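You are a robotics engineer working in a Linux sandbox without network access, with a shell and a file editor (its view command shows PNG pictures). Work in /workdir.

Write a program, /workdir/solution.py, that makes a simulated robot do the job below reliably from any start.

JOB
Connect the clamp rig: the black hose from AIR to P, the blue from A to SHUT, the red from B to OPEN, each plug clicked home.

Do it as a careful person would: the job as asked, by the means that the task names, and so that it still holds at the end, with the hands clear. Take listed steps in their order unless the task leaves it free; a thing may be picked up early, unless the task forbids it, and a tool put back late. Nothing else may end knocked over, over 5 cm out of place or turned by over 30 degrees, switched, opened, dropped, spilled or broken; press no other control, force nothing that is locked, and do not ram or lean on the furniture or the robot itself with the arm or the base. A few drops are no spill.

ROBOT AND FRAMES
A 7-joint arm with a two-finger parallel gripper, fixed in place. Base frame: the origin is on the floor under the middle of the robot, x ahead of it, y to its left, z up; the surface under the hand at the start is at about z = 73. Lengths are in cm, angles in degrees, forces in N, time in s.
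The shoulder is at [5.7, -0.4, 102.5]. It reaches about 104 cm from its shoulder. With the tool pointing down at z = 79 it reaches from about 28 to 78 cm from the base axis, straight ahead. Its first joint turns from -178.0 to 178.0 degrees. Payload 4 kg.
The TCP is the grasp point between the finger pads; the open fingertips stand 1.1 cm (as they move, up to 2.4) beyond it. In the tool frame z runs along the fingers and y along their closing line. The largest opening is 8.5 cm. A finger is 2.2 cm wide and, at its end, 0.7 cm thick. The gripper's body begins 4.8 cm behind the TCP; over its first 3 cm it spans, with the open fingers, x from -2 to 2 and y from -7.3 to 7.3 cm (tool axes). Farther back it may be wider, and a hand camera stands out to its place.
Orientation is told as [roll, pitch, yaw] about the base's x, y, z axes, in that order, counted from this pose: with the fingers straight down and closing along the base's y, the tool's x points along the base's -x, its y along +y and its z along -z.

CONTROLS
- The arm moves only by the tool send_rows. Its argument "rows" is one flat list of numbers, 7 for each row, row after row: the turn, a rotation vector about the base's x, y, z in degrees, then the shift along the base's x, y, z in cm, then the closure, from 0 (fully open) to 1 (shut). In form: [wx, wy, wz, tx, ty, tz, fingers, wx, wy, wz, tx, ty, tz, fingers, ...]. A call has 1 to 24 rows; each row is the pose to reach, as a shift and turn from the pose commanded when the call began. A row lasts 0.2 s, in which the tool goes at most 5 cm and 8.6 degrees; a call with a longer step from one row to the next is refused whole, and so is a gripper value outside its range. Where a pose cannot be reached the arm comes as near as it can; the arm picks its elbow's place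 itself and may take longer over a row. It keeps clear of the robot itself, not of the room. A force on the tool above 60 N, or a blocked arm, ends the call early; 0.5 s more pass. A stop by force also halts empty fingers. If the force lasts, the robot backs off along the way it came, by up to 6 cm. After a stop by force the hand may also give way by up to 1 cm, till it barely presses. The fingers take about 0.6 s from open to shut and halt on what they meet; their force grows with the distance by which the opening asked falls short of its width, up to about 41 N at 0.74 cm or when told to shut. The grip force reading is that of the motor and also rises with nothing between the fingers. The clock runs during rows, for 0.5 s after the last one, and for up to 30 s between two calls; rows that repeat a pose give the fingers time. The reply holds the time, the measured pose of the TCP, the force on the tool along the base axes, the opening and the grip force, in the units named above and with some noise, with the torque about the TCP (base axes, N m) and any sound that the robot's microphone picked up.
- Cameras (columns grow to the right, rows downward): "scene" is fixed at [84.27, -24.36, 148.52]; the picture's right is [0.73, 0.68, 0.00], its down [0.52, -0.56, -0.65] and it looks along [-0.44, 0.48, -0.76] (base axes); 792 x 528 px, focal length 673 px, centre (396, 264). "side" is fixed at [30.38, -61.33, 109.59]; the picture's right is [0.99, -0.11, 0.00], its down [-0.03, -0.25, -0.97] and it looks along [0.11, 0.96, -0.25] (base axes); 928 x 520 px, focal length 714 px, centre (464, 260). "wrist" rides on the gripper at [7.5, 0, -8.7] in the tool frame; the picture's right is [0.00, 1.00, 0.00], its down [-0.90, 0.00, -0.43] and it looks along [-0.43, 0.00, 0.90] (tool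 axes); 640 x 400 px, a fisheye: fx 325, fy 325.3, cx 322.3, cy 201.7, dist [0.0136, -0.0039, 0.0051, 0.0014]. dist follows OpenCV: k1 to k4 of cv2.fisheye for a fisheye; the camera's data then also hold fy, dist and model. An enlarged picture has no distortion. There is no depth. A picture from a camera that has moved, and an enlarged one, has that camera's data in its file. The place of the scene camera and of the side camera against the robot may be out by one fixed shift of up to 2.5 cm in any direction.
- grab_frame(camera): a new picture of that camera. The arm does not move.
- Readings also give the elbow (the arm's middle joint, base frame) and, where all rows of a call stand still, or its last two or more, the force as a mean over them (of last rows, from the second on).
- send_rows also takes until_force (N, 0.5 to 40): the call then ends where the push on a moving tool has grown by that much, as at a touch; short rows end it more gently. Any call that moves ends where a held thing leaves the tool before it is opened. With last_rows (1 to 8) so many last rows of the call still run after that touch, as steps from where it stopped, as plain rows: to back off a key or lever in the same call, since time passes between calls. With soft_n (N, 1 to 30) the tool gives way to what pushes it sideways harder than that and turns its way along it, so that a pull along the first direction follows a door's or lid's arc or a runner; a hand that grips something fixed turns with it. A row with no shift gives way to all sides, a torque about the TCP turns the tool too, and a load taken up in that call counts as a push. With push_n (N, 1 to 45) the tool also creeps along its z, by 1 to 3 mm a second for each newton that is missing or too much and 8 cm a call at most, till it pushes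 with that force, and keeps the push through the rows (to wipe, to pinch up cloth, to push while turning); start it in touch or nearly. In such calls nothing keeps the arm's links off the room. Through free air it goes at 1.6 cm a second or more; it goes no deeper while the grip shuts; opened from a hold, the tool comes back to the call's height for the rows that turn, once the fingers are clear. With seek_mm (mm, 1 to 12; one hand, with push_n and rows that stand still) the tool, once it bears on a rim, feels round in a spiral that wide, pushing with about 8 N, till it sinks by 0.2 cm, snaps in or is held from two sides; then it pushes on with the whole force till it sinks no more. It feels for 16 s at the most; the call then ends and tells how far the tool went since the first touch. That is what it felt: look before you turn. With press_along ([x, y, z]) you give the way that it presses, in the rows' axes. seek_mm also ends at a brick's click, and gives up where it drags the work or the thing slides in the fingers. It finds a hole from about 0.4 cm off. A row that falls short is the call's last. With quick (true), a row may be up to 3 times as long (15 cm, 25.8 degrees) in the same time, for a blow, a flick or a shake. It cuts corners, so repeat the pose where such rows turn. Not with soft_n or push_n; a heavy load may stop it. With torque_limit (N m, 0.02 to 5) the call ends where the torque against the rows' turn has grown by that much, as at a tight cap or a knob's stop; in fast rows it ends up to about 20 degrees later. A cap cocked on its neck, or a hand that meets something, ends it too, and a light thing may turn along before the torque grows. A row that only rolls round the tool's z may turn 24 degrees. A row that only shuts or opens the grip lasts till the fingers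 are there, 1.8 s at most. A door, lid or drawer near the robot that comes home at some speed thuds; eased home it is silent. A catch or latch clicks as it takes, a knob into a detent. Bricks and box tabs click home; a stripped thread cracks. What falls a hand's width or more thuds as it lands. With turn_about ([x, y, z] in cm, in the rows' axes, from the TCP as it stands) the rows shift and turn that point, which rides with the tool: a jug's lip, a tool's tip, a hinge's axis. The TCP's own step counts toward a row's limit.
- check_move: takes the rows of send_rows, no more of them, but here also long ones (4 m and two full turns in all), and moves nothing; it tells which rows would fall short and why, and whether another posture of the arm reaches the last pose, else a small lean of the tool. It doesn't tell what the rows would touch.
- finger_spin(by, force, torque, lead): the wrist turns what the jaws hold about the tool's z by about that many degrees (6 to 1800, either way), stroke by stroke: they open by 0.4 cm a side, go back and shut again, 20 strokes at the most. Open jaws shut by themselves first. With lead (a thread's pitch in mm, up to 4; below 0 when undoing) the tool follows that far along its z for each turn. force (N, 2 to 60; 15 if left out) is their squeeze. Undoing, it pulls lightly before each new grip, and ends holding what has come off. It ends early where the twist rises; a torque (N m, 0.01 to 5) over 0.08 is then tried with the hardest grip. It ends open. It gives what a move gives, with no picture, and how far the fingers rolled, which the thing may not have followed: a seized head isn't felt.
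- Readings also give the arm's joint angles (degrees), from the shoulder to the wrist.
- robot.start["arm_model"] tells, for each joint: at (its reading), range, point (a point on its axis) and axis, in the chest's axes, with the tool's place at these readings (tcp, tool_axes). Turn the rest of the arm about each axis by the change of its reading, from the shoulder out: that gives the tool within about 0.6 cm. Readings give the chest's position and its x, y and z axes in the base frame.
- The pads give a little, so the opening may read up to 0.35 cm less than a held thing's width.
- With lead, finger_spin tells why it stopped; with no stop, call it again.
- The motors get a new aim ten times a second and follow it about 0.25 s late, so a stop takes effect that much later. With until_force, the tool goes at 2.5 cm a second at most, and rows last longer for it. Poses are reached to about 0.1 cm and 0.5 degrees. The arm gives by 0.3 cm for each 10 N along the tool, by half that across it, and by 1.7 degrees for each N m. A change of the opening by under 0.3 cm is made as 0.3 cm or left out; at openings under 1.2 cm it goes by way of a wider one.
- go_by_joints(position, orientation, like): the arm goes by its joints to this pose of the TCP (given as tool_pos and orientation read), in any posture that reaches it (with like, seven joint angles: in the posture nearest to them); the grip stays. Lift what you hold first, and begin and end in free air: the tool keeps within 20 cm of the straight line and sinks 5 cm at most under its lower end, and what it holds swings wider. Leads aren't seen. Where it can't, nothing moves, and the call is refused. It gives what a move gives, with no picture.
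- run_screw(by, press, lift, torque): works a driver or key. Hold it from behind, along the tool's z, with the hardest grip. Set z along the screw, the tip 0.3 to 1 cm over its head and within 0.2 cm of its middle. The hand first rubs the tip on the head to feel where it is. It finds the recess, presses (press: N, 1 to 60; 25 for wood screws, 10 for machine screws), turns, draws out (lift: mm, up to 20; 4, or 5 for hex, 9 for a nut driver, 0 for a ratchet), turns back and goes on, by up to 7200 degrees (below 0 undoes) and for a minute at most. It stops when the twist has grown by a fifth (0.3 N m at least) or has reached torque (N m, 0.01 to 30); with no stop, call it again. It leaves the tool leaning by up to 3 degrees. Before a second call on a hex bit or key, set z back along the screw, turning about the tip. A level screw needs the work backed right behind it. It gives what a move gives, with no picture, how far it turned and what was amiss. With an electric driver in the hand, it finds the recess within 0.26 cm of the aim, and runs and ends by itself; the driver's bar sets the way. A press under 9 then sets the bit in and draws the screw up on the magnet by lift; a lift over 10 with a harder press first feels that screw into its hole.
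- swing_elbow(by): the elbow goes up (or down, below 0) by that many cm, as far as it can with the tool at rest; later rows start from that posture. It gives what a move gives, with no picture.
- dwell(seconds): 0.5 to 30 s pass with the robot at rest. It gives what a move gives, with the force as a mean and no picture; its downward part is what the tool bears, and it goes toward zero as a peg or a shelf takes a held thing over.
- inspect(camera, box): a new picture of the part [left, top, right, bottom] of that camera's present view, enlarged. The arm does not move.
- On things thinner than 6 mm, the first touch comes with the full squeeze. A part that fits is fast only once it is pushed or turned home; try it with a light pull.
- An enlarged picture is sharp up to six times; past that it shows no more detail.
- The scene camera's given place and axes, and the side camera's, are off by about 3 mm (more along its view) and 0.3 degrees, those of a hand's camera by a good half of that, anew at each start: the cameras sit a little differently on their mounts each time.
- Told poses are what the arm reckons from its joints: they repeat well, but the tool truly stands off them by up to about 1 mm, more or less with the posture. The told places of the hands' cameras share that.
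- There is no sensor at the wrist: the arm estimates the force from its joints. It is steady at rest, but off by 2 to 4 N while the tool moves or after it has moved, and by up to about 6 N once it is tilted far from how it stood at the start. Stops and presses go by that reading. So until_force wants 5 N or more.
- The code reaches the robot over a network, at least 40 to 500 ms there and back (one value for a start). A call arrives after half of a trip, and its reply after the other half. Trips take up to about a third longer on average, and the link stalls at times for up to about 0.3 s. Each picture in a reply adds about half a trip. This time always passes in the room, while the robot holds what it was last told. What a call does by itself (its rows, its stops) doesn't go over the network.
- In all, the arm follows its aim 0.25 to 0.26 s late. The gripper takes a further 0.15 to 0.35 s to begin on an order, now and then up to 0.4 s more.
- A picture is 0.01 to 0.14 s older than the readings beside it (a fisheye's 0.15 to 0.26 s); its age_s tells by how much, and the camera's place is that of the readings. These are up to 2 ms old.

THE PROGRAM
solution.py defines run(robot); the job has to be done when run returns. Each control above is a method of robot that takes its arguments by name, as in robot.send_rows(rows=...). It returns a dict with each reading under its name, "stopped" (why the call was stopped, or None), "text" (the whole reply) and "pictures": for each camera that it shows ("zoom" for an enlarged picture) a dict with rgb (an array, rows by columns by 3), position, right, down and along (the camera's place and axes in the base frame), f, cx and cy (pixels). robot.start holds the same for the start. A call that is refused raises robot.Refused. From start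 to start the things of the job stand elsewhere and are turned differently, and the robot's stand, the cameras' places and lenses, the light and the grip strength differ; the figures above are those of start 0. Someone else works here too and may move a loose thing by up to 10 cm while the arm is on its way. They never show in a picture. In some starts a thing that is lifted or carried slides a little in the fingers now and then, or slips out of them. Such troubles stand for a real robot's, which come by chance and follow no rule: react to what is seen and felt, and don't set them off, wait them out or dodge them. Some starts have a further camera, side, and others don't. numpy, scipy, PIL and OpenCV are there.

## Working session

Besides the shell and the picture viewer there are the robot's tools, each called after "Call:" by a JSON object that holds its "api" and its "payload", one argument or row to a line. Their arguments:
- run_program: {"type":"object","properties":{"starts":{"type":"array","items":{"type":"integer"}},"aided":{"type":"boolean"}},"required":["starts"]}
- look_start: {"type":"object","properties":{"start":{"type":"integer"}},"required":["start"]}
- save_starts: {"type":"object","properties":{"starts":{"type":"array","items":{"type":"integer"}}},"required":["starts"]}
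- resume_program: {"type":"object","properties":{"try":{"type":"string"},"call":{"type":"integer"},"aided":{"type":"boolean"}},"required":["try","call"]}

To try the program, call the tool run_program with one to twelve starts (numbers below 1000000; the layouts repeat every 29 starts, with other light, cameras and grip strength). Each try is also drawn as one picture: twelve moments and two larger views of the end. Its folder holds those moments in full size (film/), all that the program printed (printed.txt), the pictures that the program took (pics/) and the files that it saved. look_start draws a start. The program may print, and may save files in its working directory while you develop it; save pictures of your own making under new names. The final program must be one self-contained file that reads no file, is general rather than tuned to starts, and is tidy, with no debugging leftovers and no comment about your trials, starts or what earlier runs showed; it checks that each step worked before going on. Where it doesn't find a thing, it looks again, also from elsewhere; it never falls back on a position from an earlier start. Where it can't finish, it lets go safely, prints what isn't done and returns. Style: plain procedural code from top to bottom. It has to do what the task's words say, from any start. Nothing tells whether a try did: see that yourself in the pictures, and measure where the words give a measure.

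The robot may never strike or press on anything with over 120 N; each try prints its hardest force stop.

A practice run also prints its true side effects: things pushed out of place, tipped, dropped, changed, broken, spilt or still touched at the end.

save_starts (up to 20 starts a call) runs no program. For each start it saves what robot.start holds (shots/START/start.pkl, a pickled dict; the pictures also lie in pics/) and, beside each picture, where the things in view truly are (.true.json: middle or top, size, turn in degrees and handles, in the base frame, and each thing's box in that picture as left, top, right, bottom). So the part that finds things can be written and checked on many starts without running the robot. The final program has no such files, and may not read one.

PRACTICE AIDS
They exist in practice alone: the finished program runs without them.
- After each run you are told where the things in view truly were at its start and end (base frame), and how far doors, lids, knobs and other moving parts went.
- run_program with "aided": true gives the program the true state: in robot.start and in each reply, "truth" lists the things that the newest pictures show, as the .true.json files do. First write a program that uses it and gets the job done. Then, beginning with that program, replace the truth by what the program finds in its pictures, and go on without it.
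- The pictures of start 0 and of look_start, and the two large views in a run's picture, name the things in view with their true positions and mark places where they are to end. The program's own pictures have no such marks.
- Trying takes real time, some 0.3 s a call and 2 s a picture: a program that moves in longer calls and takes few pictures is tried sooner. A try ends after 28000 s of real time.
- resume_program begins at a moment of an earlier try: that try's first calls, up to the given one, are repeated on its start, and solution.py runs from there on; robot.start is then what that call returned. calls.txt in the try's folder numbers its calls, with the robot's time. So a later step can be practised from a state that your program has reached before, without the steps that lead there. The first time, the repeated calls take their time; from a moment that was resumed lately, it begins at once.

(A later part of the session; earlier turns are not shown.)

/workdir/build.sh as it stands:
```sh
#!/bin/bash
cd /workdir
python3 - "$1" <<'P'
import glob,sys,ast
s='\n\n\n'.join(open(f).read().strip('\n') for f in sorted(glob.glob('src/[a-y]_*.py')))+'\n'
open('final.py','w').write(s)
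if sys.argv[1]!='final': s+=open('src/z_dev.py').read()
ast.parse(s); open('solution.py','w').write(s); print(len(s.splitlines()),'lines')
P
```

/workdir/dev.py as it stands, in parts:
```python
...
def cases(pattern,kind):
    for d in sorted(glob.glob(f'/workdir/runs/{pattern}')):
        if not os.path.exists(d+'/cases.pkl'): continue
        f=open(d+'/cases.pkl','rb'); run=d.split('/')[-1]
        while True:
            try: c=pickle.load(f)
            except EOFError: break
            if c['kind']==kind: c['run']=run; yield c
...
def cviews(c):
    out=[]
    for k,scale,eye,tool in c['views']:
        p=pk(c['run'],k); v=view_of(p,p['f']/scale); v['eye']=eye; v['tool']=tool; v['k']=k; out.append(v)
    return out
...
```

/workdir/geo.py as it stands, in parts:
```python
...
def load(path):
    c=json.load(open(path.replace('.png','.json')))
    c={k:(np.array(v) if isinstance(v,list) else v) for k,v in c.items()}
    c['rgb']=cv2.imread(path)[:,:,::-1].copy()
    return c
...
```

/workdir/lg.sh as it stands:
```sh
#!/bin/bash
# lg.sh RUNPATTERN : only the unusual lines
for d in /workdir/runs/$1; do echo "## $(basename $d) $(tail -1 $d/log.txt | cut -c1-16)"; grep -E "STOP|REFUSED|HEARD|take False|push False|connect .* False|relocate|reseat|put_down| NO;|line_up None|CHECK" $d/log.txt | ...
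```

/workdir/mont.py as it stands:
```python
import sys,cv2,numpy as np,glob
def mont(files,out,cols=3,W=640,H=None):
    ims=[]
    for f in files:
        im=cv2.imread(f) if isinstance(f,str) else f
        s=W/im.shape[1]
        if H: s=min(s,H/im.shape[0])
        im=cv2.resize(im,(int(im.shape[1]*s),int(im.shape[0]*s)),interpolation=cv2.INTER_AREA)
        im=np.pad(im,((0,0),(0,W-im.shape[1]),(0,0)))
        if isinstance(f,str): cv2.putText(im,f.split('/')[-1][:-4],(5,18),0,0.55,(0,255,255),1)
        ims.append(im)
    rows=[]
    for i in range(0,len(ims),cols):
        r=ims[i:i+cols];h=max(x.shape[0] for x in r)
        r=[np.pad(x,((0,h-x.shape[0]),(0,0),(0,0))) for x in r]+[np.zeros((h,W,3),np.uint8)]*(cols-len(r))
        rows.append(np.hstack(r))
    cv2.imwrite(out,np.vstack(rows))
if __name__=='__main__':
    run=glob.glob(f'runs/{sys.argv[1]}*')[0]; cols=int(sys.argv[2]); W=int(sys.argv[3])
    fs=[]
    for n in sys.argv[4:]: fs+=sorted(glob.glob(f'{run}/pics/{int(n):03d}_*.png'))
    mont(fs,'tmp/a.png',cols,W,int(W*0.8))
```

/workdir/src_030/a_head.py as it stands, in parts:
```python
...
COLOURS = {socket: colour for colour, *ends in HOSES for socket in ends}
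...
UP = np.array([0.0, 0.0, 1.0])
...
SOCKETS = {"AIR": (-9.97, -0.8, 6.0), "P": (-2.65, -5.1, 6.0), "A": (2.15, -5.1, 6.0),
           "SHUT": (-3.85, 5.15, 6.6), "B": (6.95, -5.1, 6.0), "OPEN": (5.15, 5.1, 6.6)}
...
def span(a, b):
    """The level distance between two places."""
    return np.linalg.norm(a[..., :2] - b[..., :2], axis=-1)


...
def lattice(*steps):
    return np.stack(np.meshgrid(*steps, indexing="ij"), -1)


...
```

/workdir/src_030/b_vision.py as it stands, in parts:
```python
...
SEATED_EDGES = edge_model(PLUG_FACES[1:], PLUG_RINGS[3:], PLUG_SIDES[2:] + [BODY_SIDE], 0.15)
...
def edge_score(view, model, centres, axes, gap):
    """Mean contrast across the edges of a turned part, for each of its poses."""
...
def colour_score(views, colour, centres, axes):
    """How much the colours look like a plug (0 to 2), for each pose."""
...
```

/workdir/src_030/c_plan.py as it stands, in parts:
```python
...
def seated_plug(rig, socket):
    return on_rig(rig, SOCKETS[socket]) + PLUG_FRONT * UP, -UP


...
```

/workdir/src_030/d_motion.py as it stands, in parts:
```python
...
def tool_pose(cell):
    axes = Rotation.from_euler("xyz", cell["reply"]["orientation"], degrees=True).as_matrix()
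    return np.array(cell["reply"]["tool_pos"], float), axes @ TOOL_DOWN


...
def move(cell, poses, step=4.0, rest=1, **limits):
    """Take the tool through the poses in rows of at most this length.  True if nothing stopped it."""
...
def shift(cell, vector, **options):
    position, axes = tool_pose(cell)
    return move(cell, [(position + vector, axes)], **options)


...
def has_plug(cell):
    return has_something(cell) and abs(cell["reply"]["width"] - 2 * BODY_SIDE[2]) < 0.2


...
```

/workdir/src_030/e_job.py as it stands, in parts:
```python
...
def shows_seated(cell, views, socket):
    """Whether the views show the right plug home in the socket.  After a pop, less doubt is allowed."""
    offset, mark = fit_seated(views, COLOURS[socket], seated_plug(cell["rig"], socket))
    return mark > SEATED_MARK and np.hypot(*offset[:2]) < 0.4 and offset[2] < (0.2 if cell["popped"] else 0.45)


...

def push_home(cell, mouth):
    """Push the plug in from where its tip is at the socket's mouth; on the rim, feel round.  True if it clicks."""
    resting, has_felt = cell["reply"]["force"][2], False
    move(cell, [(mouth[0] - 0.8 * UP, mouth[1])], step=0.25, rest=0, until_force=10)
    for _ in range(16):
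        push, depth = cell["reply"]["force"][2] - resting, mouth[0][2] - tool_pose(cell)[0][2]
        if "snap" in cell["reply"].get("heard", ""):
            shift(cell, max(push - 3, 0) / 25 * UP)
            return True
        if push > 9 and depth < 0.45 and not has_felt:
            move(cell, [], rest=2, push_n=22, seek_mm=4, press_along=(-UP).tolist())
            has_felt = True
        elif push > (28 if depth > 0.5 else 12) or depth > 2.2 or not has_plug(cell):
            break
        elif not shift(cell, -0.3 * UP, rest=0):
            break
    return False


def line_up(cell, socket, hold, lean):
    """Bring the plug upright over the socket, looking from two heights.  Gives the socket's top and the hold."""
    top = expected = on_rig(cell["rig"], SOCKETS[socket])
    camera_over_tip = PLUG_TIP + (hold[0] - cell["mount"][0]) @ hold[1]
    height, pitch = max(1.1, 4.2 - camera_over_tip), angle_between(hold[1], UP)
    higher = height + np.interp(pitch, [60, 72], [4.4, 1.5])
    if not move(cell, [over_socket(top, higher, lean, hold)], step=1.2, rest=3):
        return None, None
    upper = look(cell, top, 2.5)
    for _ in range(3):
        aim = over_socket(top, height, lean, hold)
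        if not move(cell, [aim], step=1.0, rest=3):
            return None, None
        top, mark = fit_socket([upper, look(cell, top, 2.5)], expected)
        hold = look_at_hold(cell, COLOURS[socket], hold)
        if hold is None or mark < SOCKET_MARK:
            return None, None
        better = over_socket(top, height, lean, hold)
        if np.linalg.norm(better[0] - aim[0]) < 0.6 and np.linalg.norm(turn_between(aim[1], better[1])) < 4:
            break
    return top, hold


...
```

View /workdir/tmp/a.png

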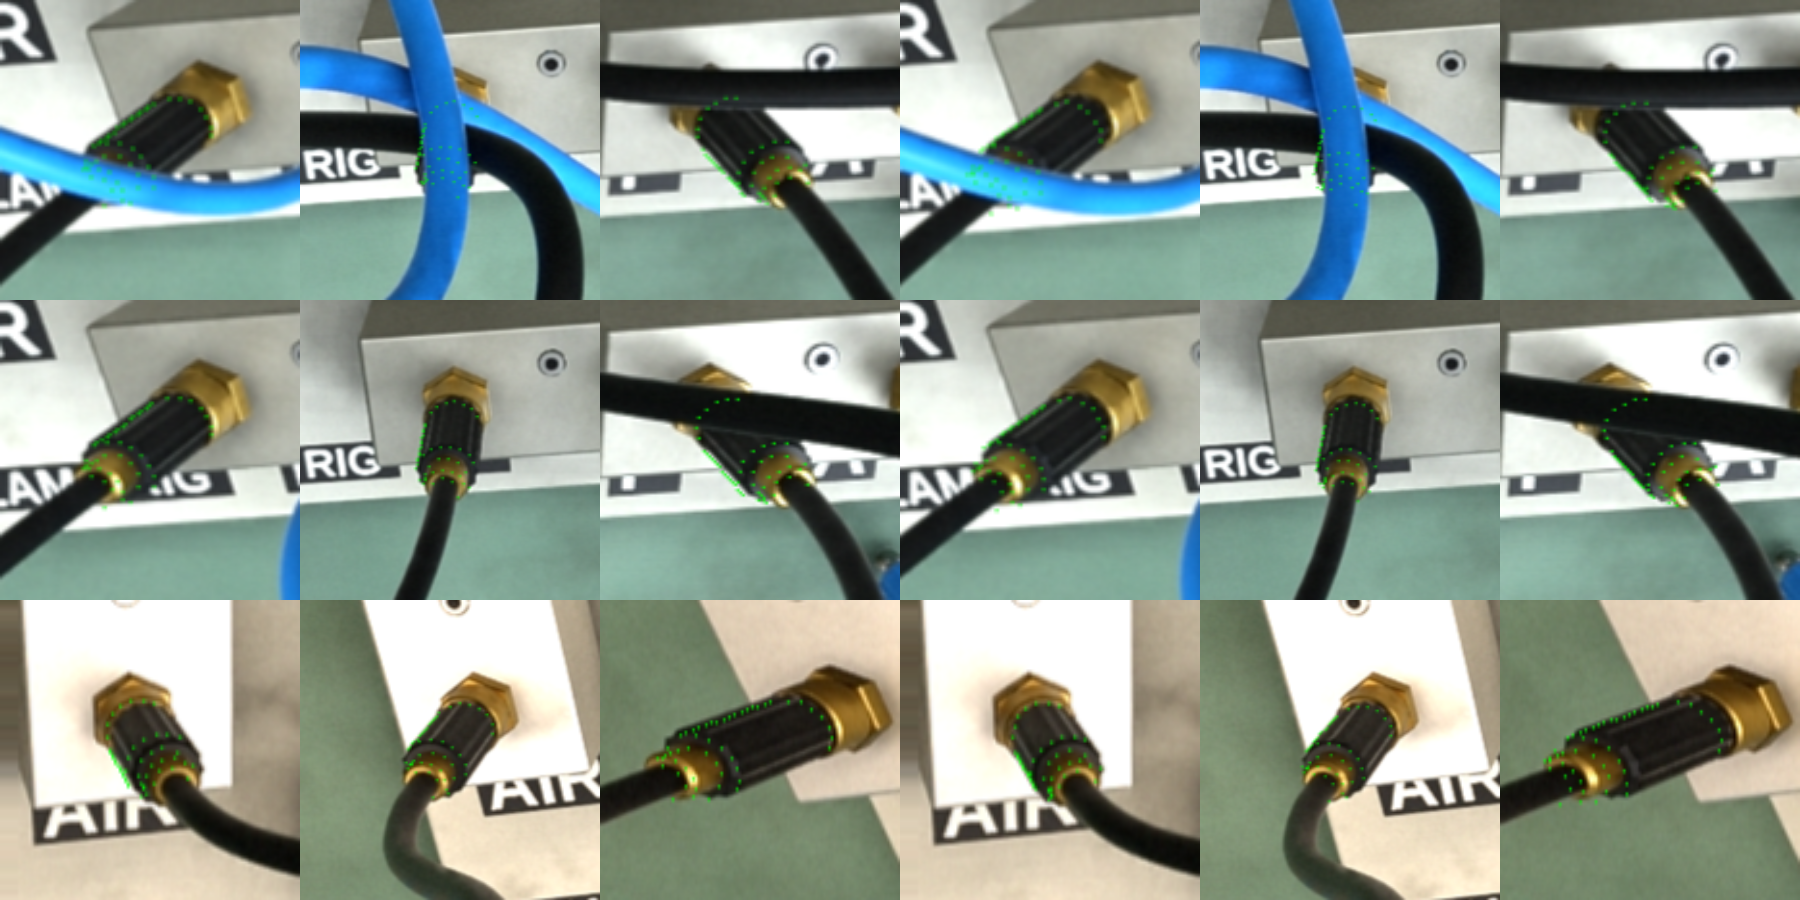

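```bash
cd /workdir; cat > t61.py <<'E'
from dev import *
from collections import Counter
hist={}
for pat in sys.argv[1].split(','):
  for c in cases(pat,'seated'):
    s=c['socket']; pl=seated_plug(c['rig'],s)
    ts=[t for l in c['truth'] for t in l if t['name']==COLOURS[s]+' plug' and span(np.array(t['centre']),pl[0])<0.6]
    if ts: hist.setdefault((c['run'],s),[]).append((round(ts[-1]['centre'][2]-SOCKETS[s][2]-74.05,2),ts[-1].get('tilt')))
print(Counter(v[-1][0] for v in hist.values()), Counter(v[-1][1] for v in hist.values()))
for k,v in hist.items():
    if max(z for z,t in v)>0.1: print(k,v)
E
python3 t61.py "019_*,02[0147]_*,030_*"
```

```text
Counter({0.05: 298, -0.05: 11, 0.15: 2}) Counter({1: 175, 0: 80, 2: 51, 3: 5})
('021_start100', 'A') [(0.15, 1), (0.15, 2), (0.15, 2), (0.15, 3)]
('030_start237', 'AIR') [(0.15, 0), (0.15, 1), (0.15, 1), (0.15, 1), (0.15, 1), (0.15, 2)]
```

```bash
cd /workdir; grep -m1 -B5 "push" runs/030_start237/log.txt | cut -c1-260;  grep -B4 "push" runs/021_start100/log.txt | sed -n 13,18p | cut -c1-260; python3 - <<'E'
import re,glob,numpy as np
r=[]
for f in glob.glob('/workdir/runs/0[23][057]_*/log.txt'):
    for m in re.finditer(r'push True \[[^\]]*, (\S+)\] (\[.*?\)\]) \[',open(f).read()):
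        t=eval(m[2]); r.append((t[-2][0],t[-2][1]-float(m[1]),t[-1][0],t[-1][1]-float(m[1]),t[-3][1]-float(m[1])))
print(len(r)); print(np.percentile(r,[0,2,10,50,90,100],axis=0).round(2))
E
```

```text
      [45.29 32.97 73.73] y-40 t93 loc[-20.9 -10.5   0.7] | true [45.1, 32.8, 73.7] y-41.0 t90
[39 p14 80s] take True cost 4.2 [-0.53  0.    2.16] a63.0 s0.0 side[ 0.1 -0.1  1. ] L-45 w168 spin194 arc0 land-117 near [(3.92, 0.12)] width 1.34 37.9 q[ 22  35 -22 128  -7 -15  27] | true [41.9, 35.7, 73.9] y-28.0 t98
[44 p15 97s]   held [-0.62  0.05  2.07] a64.1 s-0.2 m7.1 [58.48 26.85 86.82] y160 t1 | true [58.4, 26.8, 86.9] y127.0 t2
[48 p17 101s]   socket [58.38 26.72 78.93] [-0.1  -0.11 -0.07] loc [-9.91 -0.94  5.93] m0.57
[49 p18 101s]   held [-0.61  0.06  2.07] a64.0 s-0.1 m7.3 [58.52 26.9  85.55] y179 t0 | true [58.4, 26.8, 85.6] y126.0 t1
[56 p18 111s]   push True [2.7, 3.5, 1.8] [(0.4, 8.2), (0.64, 10.0), (0.73, 13.2), (0.81, 16.7), (1.11, 14.8), (1.1, 10.1)] [-0.1, 1.9, 10.1] q[-39  82 -61 109 -63   6 -24]
[131 p37 245s]   held [-0.52 -0.11  2.16] a68.4 s-1.2 m8.4 [51.41 -4.92 86.74] y-167 t6 | true [51.3, -4.9, 86.7] y148.0 t6
[135 p39 250s]   socket [51.56 -4.38 78.88] [ 0.2   0.52 -0.12] loc [ 1.75 -4.72  5.88] m0.27
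[136 p40 250s]   held [-0.54 -0.11  2.18] a67.9 s-1.2 m8.7 [51.35 -4.76 86.45] y-3 t1 | true [51.2, -4.8, 86.4] y147.0 t0
[138 p40 256s] STOP stopped in row 6: the force on the tool changed by as much as was asked; the commanded pos [51.5, -6.57, 81.82] [3.6, -0.1, 1.4] [-37.5, 67.7, 0.4, 75.2, -46.8, 93.1, -29.4]
[140 p40 257s]   push False [3.3, -0.5, -0.1] [(-0.12, 1.4), (-0.09, 7.3), (-0.07, 12.6)] [1.7, -0.7, 12.6] q[-38  68   0  75 -47  94 -29]
[142 p41 260s]   held [-0.53 -0.11  2.16] a68.1 s-0.6 m8.6 [51.52 -4.33 85.57] y98 t1 | true [51.4, -4.4, 85.6] y148.0 t1
213
[[ 1.03  1.6   1.07  1.4  10.  ]
 [ 1.14  8.3   1.14  2.5  11.22]
 [ 1.2   9.6   1.19  3.4  12.2 ]
 [ 1.25 12.1   1.25  5.1  14.2 ]
 [ 1.3  14.9   1.3   7.78 16.4 ]
 [ 1.53 20.6   1.5  10.7  25.3 ]]
```

```bash
cd /workdir; python3 - <<'E'
import re,glob,numpy as np
r=[];k=[]
for f in glob.glob('/workdir/runs/0[23][04579]_*/log.txt'):
    for m in re.finditer(r'push (?:True|False) \[[^\]]*, (\S+)\] (\[.*?\)\]) \[',open(f).read()):
        t=eval(m[2]); p=t[-2][1]-float(m[1])
        if p>6 and t[-2][0]>1: r.append((t[-2][1]-t[-1][1])/((p-3)/25))
        for a,b in zip(t[1:-2],t[2:-1]):
            if b[0]-a[0]<0.15 and b[0]<1: k.append((b[1]-a[1])/(0.3-(b[0]-a[0])))
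print(len(r),np.percentile(r,[0,2,10,50,90,98,100]).round(1)); print(len(k),np.percentile(k,[0,2,10,50,90,98,100]).round(1))
E
```

```text
302 [-6.8 11.  13.6 18.6 23.4 26.6 27.8]
459 [-7.1 10.7 12.5 18.1 25.6 29.3 36.9]
```

```bash
cd /workdir; python3 - <<'E'
s=open('src/e_job.py').read()
a=s.index('def push_home('); b=s.index('def line_up(')
new='''def push_home(cell, mouth):
    """Push the plug firmly in from the socket's mouth, feeling round if it is on the rim.  True if it clicks."""
    resting, has_felt, clicked = cell["reply"]["force"][2], False, False
    move(cell, [(mouth[0] - 0.8 * UP, mouth[1])], step=0.25, rest=0, until_force=10)
    for _ in range(20):
        push, depth = cell["reply"]["force"][2] - resting, mouth[0][2] - tool_pose(cell)[0][2]
        clicked |= "snap" in cell["reply"].get("heard", "")
        firm = 16 if clicked else 28 if depth > 0.5 else 12
        if push > 9 and depth < 0.45 and not has_felt:
            move(cell, [], rest=2, push_n=22, seek_mm=4, press_along=(-UP).tolist())
            has_felt = True
        elif push > firm or depth > 2.2 or not has_plug(cell) or not shift(cell, -0.3 * UP, rest=0):
            break
    for _ in range(2):
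        shift(cell, max(cell["reply"]["force"][2] - resting - 3, 0) / 30 * UP)
    return clicked


'''
open('src/e_job.py','w').write(s[:a]+new+s[b:])
E
cat > t62.py <<'E'
from dev import *
import dev
part=int(sys.argv[2]); out=[]
for n,c in enumerate([c for pat in sys.argv[1].split(',') for c in cases(pat,'seated')]):
    if n%2!=part: continue
    s=c['socket']; vs=cviews(c); pl=seated_plug(c['rig'],s); col=COLOURS[s]
    zs=np.arange(-0.3,1.01,0.05); xy=lattice(np.arange(-.3,.31,.06),np.arange(-.3,.31,.06),[0]).reshape(-1,3)
    P=pl[0]+xy[None]+zs[:,None,None]*UP; A=pl[1]+0*P
    out.append(dict(run=c['run'],s=s,k=vs[0]['k'],col=np.array([colour_score([v],col,P,A) for v in vs],np.float32),
       edge=np.array([edge_score(v,SEATED_EDGES,P,A,0.05) for v in vs],np.float32),
       rings=np.array([edge_score(v,SEATED_EDGES[SEATED_EDGES[:,4]==1],P,A,0.05) for v in vs],np.float32)))
pickle.dump(out,open(f'tmp/s{part}.pkl','wb'))
E
time ./par.sh t62.py "030_*"; python3 - <<'E'
import pickle,numpy as np
np.set_printoptions(suppress=True,precision=2,linewidth=200)
out=pickle.load(open('/workdir/tmp/s0.pkl','rb'))+pickle.load(open('/workdir/tmp/s1.pkl','rb'))
zs=np.arange(-0.3,1.01,0.05)
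for name,f in dict(all=lambda o:(o['col']+6*o['edge']).mean(0),edge=lambda o:6*o['edge'].mean(0),rings=lambda o:6*o['rings'].mean(0),mix=lambda o:(0.5*o['col']+3*o['edge']+3*o['rings']).mean(0)).items():
    prof=np.array([f(o).max(1) for o in out]); z=zs[prof.argmax(1)]; 
    gain=prof[:,zs>0.29].max(1)-prof[:,zs<0.11].max(1); gain2=prof[:,zs>0.44].max(1)-prof[:,zs<0.11].max(1)
    print(name,np.percentile(z,[0,5,50,95,99,100]),z.std().round(3),'gain.3',np.percentile(gain,[0,5,50,95,99,100]),'gain.45',np.percentile(gain2,[0,5,50,95,99,100]))
E
```

```text
all [-0.3  -0.05  0.05  0.2   0.3   0.45] 0.092 gain.3 [-0.61 -0.46 -0.19  0.    0.09  0.17] gain.45 [-0.98 -0.74 -0.39 -0.09  0.04  0.17]
edge [-0.3  -0.15 -0.    0.15  0.37  0.45] 0.093 gain.3 [-0.66 -0.54 -0.25 -0.05  0.03  0.14] gain.45 [-0.77 -0.66 -0.39 -0.1   0.01  0.14]
rings [-0.25 -0.1  -0.    0.15  0.43  1.  ] 0.123 gain.3 [-0.62 -0.53 -0.3  -0.04  0.07  0.13] gain.45 [-0.78 -0.66 -0.42 -0.11  0.04  0.13]
mix [-0.2  -0.1  -0.    0.15  0.3   0.45] 0.085 gain.3 [-0.75 -0.58 -0.28 -0.05  0.05  0.12] gain.45 [-0.96 -0.76 -0.44 -0.12  0.    0.12]
real	0m48.293s
user	1m31.378s
sys	0m4.100s
```

```bash
cd /workdir; sed -i 's/(0.2 if cell\["popped"\] else 0.45)/(0.2 if cell["popped"] else 0.55)/' src/e_job.py; grep -n '0.55)' src/e_job.py; ./build.sh
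```

```text
54:    return mark > SEATED_MARK and np.hypot(*offset[:2]) < 0.4 and offset[2] < (0.2 if cell["popped"] else 0.55)
1422 lines
```

Call:
{"api": "run_program", "payload": {
  "starts": [244,245,246,247,248,249,250,251,252,253,254,255],
  "aided": true
}}

```text
start 244: the program ran to its end; ended at 575 s after 305 calls; force stops 0; side effects: none; picture: runs/031_start244/film.png
truly, at the start (base frame, cm): black hose middle [39.9, 17.6, 73.5]; black plug middle [50.1, 20.6, 73.9], turned -73.0 degrees; black plug middle [50.4, 16.3, 73.7], turned -85.0 degrees; blue hose middle [50.7, 28.1, 73.5]; blue plug middle [40.3, 25.6, 73.9], turned 104.0 degrees; blue plug middle [40.2, 29.9, 73.7], turned 92.0 degrees; red hose middle [49.1, 34.4, 73.7]; red plug middle [38.4, 33.8, 73.9], turned 94.0 degrees; red plug middle [39.0, 37.9, 73.7], turned 83.0 degrees; clamp rig middle [49.2, -4.7, 76.6], turned -95.0 degrees
truly, at the end (base frame, cm): black hose middle [46.0, 2.6, 90.2]; black plug middle [44.5, -1.5, 80.1], turned -37.0 degrees; black plug middle [49.3, 5.3, 80.1], turned -48.0 degrees; blue hose middle [49.6, -1.9, 89.5]; blue plug middle [44.0, -6.3, 80.1], turned 147.0 degrees; blue plug middle [54.7, -1.2, 80.7], turned -51.0 degrees; red hose middle [48.9, -9.9, 89.8]; red plug middle [43.6, -11.1, 80.1], turned 149.0 degrees; red plug middle [53.9, -10.2, 80.7], turned -153.0 degrees; clamp rig middle [49.2, -4.7, 76.6], turned -95.0 degrees
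All six plugs are clicked home.

start 245: the program ran to its end; ended at 634 s after 307 calls; force stops 0; side effects: none; picture: runs/031_start245/film.png
truly, at the start (base frame, cm): black hose middle [47.1, 25.2, 73.5]; black plug middle [57.4, 28.0, 73.9], turned -74.0 degrees; black plug middle [57.6, 23.7, 73.7], turned -86.0 degrees; blue hose middle [55.7, 33.1, 73.5]; blue plug middle [45.3, 30.6, 73.9], turned 104.0 degrees; blue plug middle [45.3, 34.8, 73.7], turned 92.0 degrees; red hose middle [52.5, 46.6, 73.5]; red plug middle [44.7, 39.3, 73.9], turned 134.0 degrees; red plug middle [42.5, 42.9, 73.7], turned 122.0 degrees; clamp rig middle [55.3, -1.3, 76.6], turned -68.0 degrees
truly, at the end (base frame, cm): black hose middle [49.2, 3.4, 90.3]; black plug middle [49.6, -0.6, 80.1], turned 23.0 degrees; black plug middle [50.8, 7.7, 80.1], turned -36.0 degrees; blue hose middle [54.3, 1.6, 89.2]; blue plug middle [51.4, -5.1, 80.1], turned 149.0 degrees; blue plug middle [58.6, 4.4, 80.7], turned -1.0 degrees; red hose middle [57.8, -7.9, 90.4]; red plug middle [61.9, -4.0, 80.6], turned 115.0 degrees; red plug middle [53.2, -9.5, 80.1], turned 106.0 degrees; clamp rig middle [55.3, -1.3, 76.6], turned -68.0 degrees
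All six plugs are clicked home.

start 246: the program ran to its end; ended at 749 s after 374 calls; force stops 0; side effects: none; picture: runs/031_start246/film.png
truly, at the start (base frame, cm): black hose middle [33.4, 27.5, 73.9]; black plug middle [43.7, 24.6, 73.9], turned -101.0 degrees; black plug middle [41.7, 21.0, 73.7], turned -117.0 degrees; blue hose middle [45.7, 33.0, 73.5]; blue plug middle [35.3, 30.9, 73.9], turned 99.0 degrees; blue plug middle [35.2, 35.0, 73.7], turned 91.0 degrees; red hose middle [44.8, 39.2, 73.7]; red plug middle [34.2, 38.3, 73.9], turned 97.0 degrees; red plug middle [34.6, 42.4, 73.7], turned 85.0 degrees
truly, at the end (base frame, cm): black hose middle [41.6, 4.0, 90.2]; black plug middle [41.9, -0.1, 80.1], turned 13.0 degrees; black plug middle [43.4, 8.2, 80.1], turned -56.0 degrees; blue hose middle [46.6, 1.9, 89.4]; blue plug middle [43.5, -4.6, 80.1], turned 169.0 degrees; blue plug middle [51.1, 4.6, 80.7], turned -19.0 degrees; red hose middle [49.6, -5.1, 89.6]; red plug middle [45.1, -9.1, 80.1], turned 148.0 degrees; red plug middle [54.1, -4.0, 80.7], turned -80.0 degrees; clamp rig middle [47.5, -0.9, 76.6], turned -70.0 degrees
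All six plugs are clicked home.

start 247: the program ran to its end; ended at 628 s after 340 calls; force stops 0; side effects: none; picture: runs/031_start247/film.png
truly, at the start (base frame, cm): black hose middle [32.5, 10.2, 73.5]; black plug middle [40.8, 16.9, 73.9], turned -50.0 degrees; black plug middle [42.8, 13.0, 73.7], turned -63.0 degrees; blue hose middle [50.7, 23.0, 73.5]; blue plug middle [40.3, 20.6, 73.9], turned 104.0 degrees; blue plug middle [40.2, 24.8, 73.7], turned 92.0 degrees; red hose middle [50.2, 33.7, 73.5]; red plug middle [40.6, 28.9, 73.9], turned 118.0 degrees; red plug middle [39.6, 33.1, 73.7], turned 105.0 degrees; clamp rig middle [50.3, -10.2, 76.6], turned -66.0 degrees
truly, at the end (base frame, cm): black hose middle [46.1, -5.8, 90.3]; black plug middle [45.5, -1.4, 80.1], turned 143.0 degrees; black plug middle [44.6, -9.7, 80.1], turned -143.0 degrees; blue hose middle [49.2, -7.6, 89.0]; blue plug middle [46.5, -14.1, 80.1], turned 139.0 degrees; blue plug middle [53.4, -4.5, 80.7], turned -25.0 degrees; red hose middle [52.7, -14.0, 89.4]; red plug middle [48.5, -18.5, 80.1], turned 128.0 degrees; red plug middle [57.0, -12.7, 80.6], turned -57.0 degrees; clamp rig middle [50.3, -10.2, 76.6], turned -66.0 degrees
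All six plugs are clicked home.

start 248: the program ran to its end; ended at 675 s after 307 calls; force stops 0; side effects: none; picture: runs/031_start248/film.png
truly, at the start (base frame, cm): black hose middle [40.6, 16.7, 73.6]; black plug middle [50.9, 19.6, 73.9], turned -75.0 degrees; black plug middle [51.0, 15.3, 73.7], turned -85.0 degrees; blue hose middle [50.7, 23.7, 73.6]; blue plug middle [40.3, 20.7, 73.9], turned 105.0 degrees; blue plug middle [40.2, 25.0, 73.7], turned 95.0 degrees; red hose middle [49.9, 31.1, 73.5]; red plug middle [39.8, 27.5, 73.9], turned 110.0 degrees; red plug middle [39.4, 31.8, 73.7], turned 98.0 degrees; clamp rig middle [47.6, -4.4, 76.6], turned -93.0 degrees
truly, at the end (base frame, cm): black hose middle [44.4, 3.1, 90.2]; black plug middle [42.8, -1.4, 80.1], turned -32.0 degrees; black plug middle [47.4, 5.6, 80.1], turned -59.0 degrees; blue hose middle [48.2, -1.7, 89.5]; blue plug middle [42.6, -6.2, 80.1], turned 144.0 degrees; blue plug middle [53.1, -0.7, 80.7], turned -65.0 degrees; red hose middle [48.1, -8.9, 89.8]; red plug middle [42.3, -11.0, 80.1], turned 147.0 degrees; red plug middle [52.6, -9.7, 80.6], turned -81.0 degrees; clamp rig middle [47.7, -4.4, 76.6], turned -93.0 degrees
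All six plugs are clicked home.

start 249: the program ran to its end; ended at 724 s after 376 calls; force stops 0; side effects: none; picture: runs/031_start249/film.png
truly, at the start (base frame, cm): black hose middle [36.8, 23.5, 73.5]; black plug middle [47.1, 20.4, 73.7], turned -73.0 degrees; black plug middle [45.2, 17.0, 73.7], turned -119.0 degrees; blue hose middle [45.9, 28.7, 74.6]; blue plug middle [36.4, 22.8, 73.7], turned 98.0 degrees; blue plug middle [35.2, 30.3, 73.7], turned 95.0 degrees; red hose middle [47.0, 32.5, 73.9]; red plug middle [36.5, 34.4, 73.8], turned 77.0 degrees; red plug middle [38.0, 38.2, 73.7], turned 69.0 degrees; clamp rig middle [44.3, -2.6, 76.6], turned -63.0 degrees
truly, at the end (base frame, cm): black hose middle [38.6, 1.4, 90.5]; black plug middle [39.1, 5.9, 80.1], turned 95.0 degrees; black plug middle [38.7, -2.5, 80.1], turned -173.0 degrees; blue hose middle [42.6, -0.3, 88.6]; blue plug middle [47.1, 3.3, 80.7], turned 162.0 degrees; blue plug middle [40.9, -6.8, 80.1], turned -35.0 degrees; red hose middle [47.3, -6.4, 89.7]; red plug middle [43.1, -11.0, 80.1], turned 138.0 degrees; red plug middle [51.3, -4.7, 80.7], turned -52.0 degrees; clamp rig middle [44.3, -2.6, 76.6], turned -63.0 degrees
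All six plugs are clicked home.

start 250: the program ran to its end; ended at 535 s after 304 calls; force stops 0; side effects: none; picture: runs/031_start250/film.png
truly, at the start (base frame, cm): black hose middle [36.9, 30.0, 73.5]; black plug middle [47.2, 32.9, 73.9], turned -73.0 degrees; black plug middle [47.5, 28.7, 73.7], turned -85.0 degrees; blue hose middle [50.7, 38.0, 73.5]; blue plug middle [40.3, 35.6, 73.9], turned 104.0 degrees; blue plug middle [40.2, 39.9, 73.7], turned 92.0 degrees; red hose middle [51.6, 45.8, 73.5]; red plug middle [41.3, 43.0, 73.9], turned 106.0 degrees; red plug middle [41.1, 47.3, 73.7], turned 94.0 degrees; clamp rig middle [50.8, 5.0, 76.6], turned -75.0 degrees
truly, at the end (base frame, cm): black hose middle [46.9, 9.8, 90.3]; black plug middle [47.4, 14.4, 80.1], turned 128.0 degrees; black plug middle [45.2, 6.3, 80.1], turned -174.0 degrees; blue hose middle [50.2, 7.8, 89.4]; blue plug middle [46.5, 1.7, 80.1], turned 160.0 degrees; blue plug middle [54.8, 10.2, 80.7], turned -37.0 degrees; red hose middle [52.3, -0.3, 89.6]; red plug middle [47.8, -2.9, 80.1], turned 148.0 degrees; red plug middle [57.1, 1.6, 80.6], turned -168.0 degrees; clamp rig middle [50.8, 5.0, 76.6], turned -75.0 degrees
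All six plugs are clicked home.

start 251: the program ran to its end; ended at 644 s after 349 calls; force stops 0; side effects: none; picture: runs/031_start251/film.png
truly, at the start (base frame, cm): black hose middle [27.1, 26.9, 73.5]; black plug middle [32.5, 36.1, 73.9], turned -29.0 degrees; black plug middle [35.7, 33.2, 73.7], turned -42.0 degrees; blue hose middle [33.9, 44.9, 73.6]; blue plug middle [28.0, 36.0, 73.9], turned 147.0 degrees; blue plug middle [24.9, 39.0, 73.7], turned 135.0 degrees; red hose middle [30.4, 49.2, 73.6]; red plug middle [21.7, 42.9, 73.7], turned 111.0 degrees; red plug middle [20.2, 46.6, 73.7], turned 114.0 degrees
truly, at the end (base frame, cm): black hose middle [50.6, 22.8, 90.1]; black plug middle [49.1, 27.3, 80.1], turned 142.0 degrees; black plug middle [50.4, 19.1, 80.1], turned 165.0 degrees; blue hose middle [53.2, 22.6, 88.5]; blue plug middle [53.4, 15.3, 80.1], turned 168.0 degrees; blue plug middle [57.5, 26.5, 80.7], turned -25.0 degrees; red hose middle [59.1, 16.1, 89.5]; red plug middle [56.5, 11.6, 80.1], turned 120.0 degrees; red plug middle [63.2, 19.5, 80.7], turned 158.0 degrees; clamp rig middle [56.0, 20.1, 76.6], turned -51.0 degrees
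All six plugs are clicked home.

start 252: the program ran to its end; ended at 737 s after 340 calls; force stops 0; side effects: none; picture: runs/031_start252/film.png
truly, at the start (base frame, cm): black hose middle [33.3, 21.2, 73.5]; black plug middle [44.0, 21.7, 73.9], turned -87.0 degrees; black plug middle [43.3, 17.4, 73.7], turned -99.0 degrees; blue hose middle [50.7, 28.1, 73.5]; blue plug middle [40.3, 25.6, 73.9], turned 104.0 degrees; blue plug middle [40.3, 29.8, 73.7], turned 92.0 degrees; red hose middle [46.8, 36.8, 73.5]; red plug middle [36.6, 33.5, 73.9], turned 109.0 degrees; red plug middle [36.2, 37.8, 73.7], turned 97.0 degrees; clamp rig middle [49.5, -5.6, 76.6], turned -85.0 degrees
truly, at the end (base frame, cm): black hose middle [46.5, -0.4, 90.2]; black plug middle [47.8, 4.2, 80.1], turned 133.0 degrees; black plug middle [44.3, -3.4, 80.1], turned 153.0 degrees; blue hose middle [49.3, -3.0, 89.2]; blue plug middle [44.7, -8.1, 80.1], turned 129.0 degrees; blue plug middle [54.3, -1.2, 80.7], turned -67.0 degrees; red hose middle [50.7, -9.9, 89.8]; red plug middle [45.2, -12.9, 80.1], turned 150.0 degrees; red plug middle [55.1, -10.1, 80.7], turned -61.0 degrees; clamp rig middle [49.5, -5.6, 76.6], turned -85.0 degrees
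All six plugs are clicked home.

start 253: the program ran to its end; ended at 537 s after 309 calls; force stops 0; side effects: none; picture: runs/031_start253/film.png
truly, at the start (base frame, cm): black hose middle [33.0, 27.8, 73.5]; black plug middle [39.3, 36.5, 73.9], turned -35.0 degrees; black plug middle [42.2, 33.2, 73.7], turned -48.0 degrees; blue hose middle [40.8, 45.1, 73.5]; blue plug middle [35.2, 35.9, 73.9], turned 149.0 degrees; blue plug middle [32.1, 38.9, 73.7], turned 137.0 degrees; red hose middle [33.8, 52.2, 73.5]; red plug middle [30.5, 42.0, 73.9], turned 163.0 degrees; red plug middle [26.9, 44.2, 73.7], turned 151.0 degrees
truly, at the end (base frame, cm): black hose middle [56.4, 26.1, 90.1]; black plug middle [55.6, 30.4, 80.1], turned 137.0 degrees; black plug middle [55.9, 22.0, 80.1], turned 141.0 degrees; blue hose middle [60.2, 24.8, 89.6]; blue plug middle [58.4, 17.9, 80.1], turned 172.0 degrees; blue plug middle [63.9, 28.4, 80.7], turned 49.0 degrees; red hose middle [64.7, 17.5, 89.7]; red plug middle [61.0, 13.9, 80.2], turned 157.0 degrees; red plug middle [68.6, 20.8, 80.7], turned -138.0 degrees; clamp rig middle [61.6, 22.3, 76.6], turned -58.0 degrees
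All six plugs are clicked home.

start 254: the program ran to its end; ended at 625 s after 302 calls; force stops 0; side effects: none; picture: runs/031_start254/film.png
truly, at the start (base frame, cm): black hose middle [40.4, 29.8, 73.5]; black plug middle [51.0, 28.7, 73.7], turned -116.0 degrees; black plug middle [49.8, 24.9, 73.8], turned -90.0 degrees; blue hose middle [51.0, 31.7, 74.0]; blue plug middle [41.4, 25.3, 74.2], turned 120.0 degrees; blue plug middle [40.1, 34.8, 73.7], turned 90.0 degrees; red hose middle [52.5, 39.0, 73.5]; red plug middle [42.0, 37.8, 73.9], turned 97.0 degrees; red plug middle [42.2, 41.9, 73.7], turned 87.0 degrees
truly, at the end (base frame, cm): black hose middle [46.1, 11.6, 90.4]; black plug middle [43.0, 8.9, 80.1], turned -47.0 degrees; black plug middle [48.5, 15.2, 80.1], turned -101.0 degrees; blue hose middle [47.8, 7.7, 89.3]; blue plug middle [42.1, 4.2, 80.1], turned 132.0 degrees; blue plug middle [53.3, 8.2, 80.7], turned -95.0 degrees; red hose middle [46.5, -0.1, 89.7]; red plug middle [41.2, -0.5, 80.1], turned 140.0 degrees; red plug middle [51.6, -0.6, 80.7], turned -171.0 degrees; clamp rig middle [47.4, 5.3, 76.6], turned -101.0 degrees
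All six plugs are clicked home.

start 255: the program ran to its end; ended at 641 s after 312 calls; force stops 0; side effects: none; picture: runs/031_start255/film.png
truly, at the start (base frame, cm): black hose middle [36.3, 8.4, 73.5]; black plug middle [46.1, 12.7, 73.9], turned -65.0 degrees; black plug middle [46.9, 8.5, 73.7], turned -78.0 degrees; blue hose middle [55.6, 19.3, 74.1]; blue plug middle [45.4, 15.6, 73.9], turned 113.0 degrees; blue plug middle [45.3, 20.1, 73.8], turned 104.0 degrees; red hose middle [50.2, 23.1, 73.7]; red plug middle [39.6, 24.0, 73.8], turned 81.0 degrees; red plug middle [40.7, 28.0, 73.7], turned 74.0 degrees; clamp rig middle [55.1, -13.7, 76.6], turned -74.0 degrees
truly, at the end (base frame, cm): black hose middle [49.8, -8.6, 90.4]; black plug middle [49.6, -12.5, 80.1], turned 41.0 degrees; black plug middle [51.5, -4.3, 80.1], turned -36.0 degrees; blue hose middle [54.4, -10.4, 88.9]; blue plug middle [51.0, -17.1, 80.1], turned 114.0 degrees; blue plug middle [59.0, -8.4, 80.7], turned -37.0 degrees; red hose middle [57.0, -17.5, 89.5]; red plug middle [52.3, -21.7, 80.1], turned 109.0 degrees; red plug middle [61.6, -17.0, 80.6], turned -60.0 degrees; clamp rig middle [55.1, -13.7, 76.6], turned -74.0 degrees
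All six plugs are clicked home.
```

```bash
cd /workdir && ls && wc -l src/* && ./lg.sh "031_*" 200 | head -120
```

```text
body.py
build.sh
chk.py
dev.py
final.py
fk.py
geo.py
lg.sh
lib0.py
lib1.py
m.py
mont.py
par.sh
pics
runs
shots
solution.py
src
src_013
src_019
src_021
src_025
src_027
src_030
st.py
start0
summary.txt
t1.py
t10.py
t11.py
t12.py
t13.py
t14.py
t15.py
t16.py
t17.py
t18.py
t19.py
t2.py
t20.py
t21.py
t22.py
t23.py
t24.py
t25.py
t26.py
t27.py
t28.py
t29.py
t3.py
t30.py
t31.py
t32.py
t33.py
t34.py
t35.py
t36.py
t37.py
t38.py
t39.py
t4.py
t40.py
t41.py
t42.py
t43.py
t44.py
t45.py
t46.py
t47.py
t48.py
t49.py
t5.py
t50.py
t51.py
t52.py
t53.py
t54.py
t55.py
t56.py
t57.py
t58.py
t59.py
t6.py
t60.py
t61.py
t62.py
t7.py
t8.py
t9.py
tmp
  138 src/a_head.py
  359 src/b_vision.py
  351 src/c_plan.py
  145 src/d_motion.py
  319 src/e_job.py
  110 src/z_dev.py
 1422 total
## 031_start244 [304 p82 572s] c
## 031_start245 [306 p82 630s] c
## 031_start246 [373 p102 746s] 
[39 p14 83s] STOP  5: the held thing left the tool; the commanded pose is now the measured one [42.18, 25.16, 81.91] [0.3, 0.9, -1.2] [108.3, 68.1, 49.8, 121.5, 50.0, 23.9, -149.5]
[39 p14 83s] take False cost 3.3 [-0.8   0.    1.97] a33.0 s0.0 side[-0.1 -0.1  1. ] L-30 w237 spin-78 arc0 land-104 near [(4.4, 0.1)] width 0.0 28.8 q[ 108   68   50  122   50   24 -150] | true [43.7
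[42 p14 90s] put_down
[42 p14 90s] == connect AIR False cpu 7
[169 p49 330s] STOP  4: the held thing left the tool; the commanded pose is now the measured one [36.52, 31.25, 80.57] [-0.3, -0.9, 1.9] [26.8, 60.4, -12.0, 69.7, -10.2, 86.6, 152.0]
[169 p49 330s] take False cost 6.4 [-0.64  0.    2.13] a57.0 s0.0 side[0.  0.1 1. ] L-20 w41 spin86 arc0 land-94 near [(5.36, 0.11)] width 0.0 29.2 q[ 27  60 -12  70 -10  87 152] | true [35.3, 31.3, 7
[172 p49 335s] put_down
[172 p49 335s] == connect A False cpu 25
## 031_start247 [339 p92 626s] c
[42 p14 79s] put_down
[42 p14 79s] relocate
[42 p14 79s] == connect AIR False cpu 8
## 031_start248 [306 p82 672s] c
[51 p18 120s] STOP  6: force [47.8, 8.08, 81.92] [-3.6, 0.9, -0.3] [43.7, 61.8, 14.4, 78.8, 26.6, 84.0, 34.3]
[54 p18 128s] STOP  2: it sank and bears again, or is held from two sides; the commanded pose i [47.66, 7.84, 80.68] [-2.7, 1.8, -1.2] [45.0, 63.1, 14.6, 80.5, 28.1, 81.7, 32.1]
## 031_start249 [375 p102 721s] 
[126 p38 237s] CHECK would fall short: row 2, 3 (row 2: joint 3, 7 at its end (1 is at the shoulder); short by 10.7 cm and 1.0 degrees; another posture of the arm reaches the last pose)
[139 p39 265s] STOP out of reach [46.5, 25.25, 76.78] [-1.2, 3.6, 0.2] [17.3, 85.1, -22.0, 28.9, 0.2, 117.4, 152.8]
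[140 p39 266s] STOP out of reach [46.55, 25.28, 78.89] [-2.5, 2.7, -1.6] [15.8, 83.0, -27.6, 31.0, 4.0, 117.4, 150.7]
[141 p39 268s] put_down
[141 p39 268s] relocate
[141 p39 268s] == connect A False cpu 20
[272 p74 531s] put_down
[272 p74 531s] relocate
[272 p74 531s] == connect B False cpu 39
## 031_start250 [303 p82 532s] c
## 031_start251 [348 p95 641s] c
[243 p67 453s] put_down
[243 p67 453s] relocate
[243 p67 453s] == connect B False cpu 34
## 031_start252 [339 p92 734s] c
[136 p39 283s] STOP  3: the held thing left the tool; the commanded pose is now the measured one [41.79, 25.86, 89.67] [-1.8, 0.0, 0.0] [25.1, 46.2, -6.9, 72.5, -6.1, 88.3, 158.8]
[136 p39 283s] HEARD thud
[139 p39 289s] put_down
[139 p39 289s] == connect A False cpu 19
## 031_start253 [308 p82 534s] c
## 031_start254 [301 p82 622s] c
## 031_start255 [311 p85 638s] c
```

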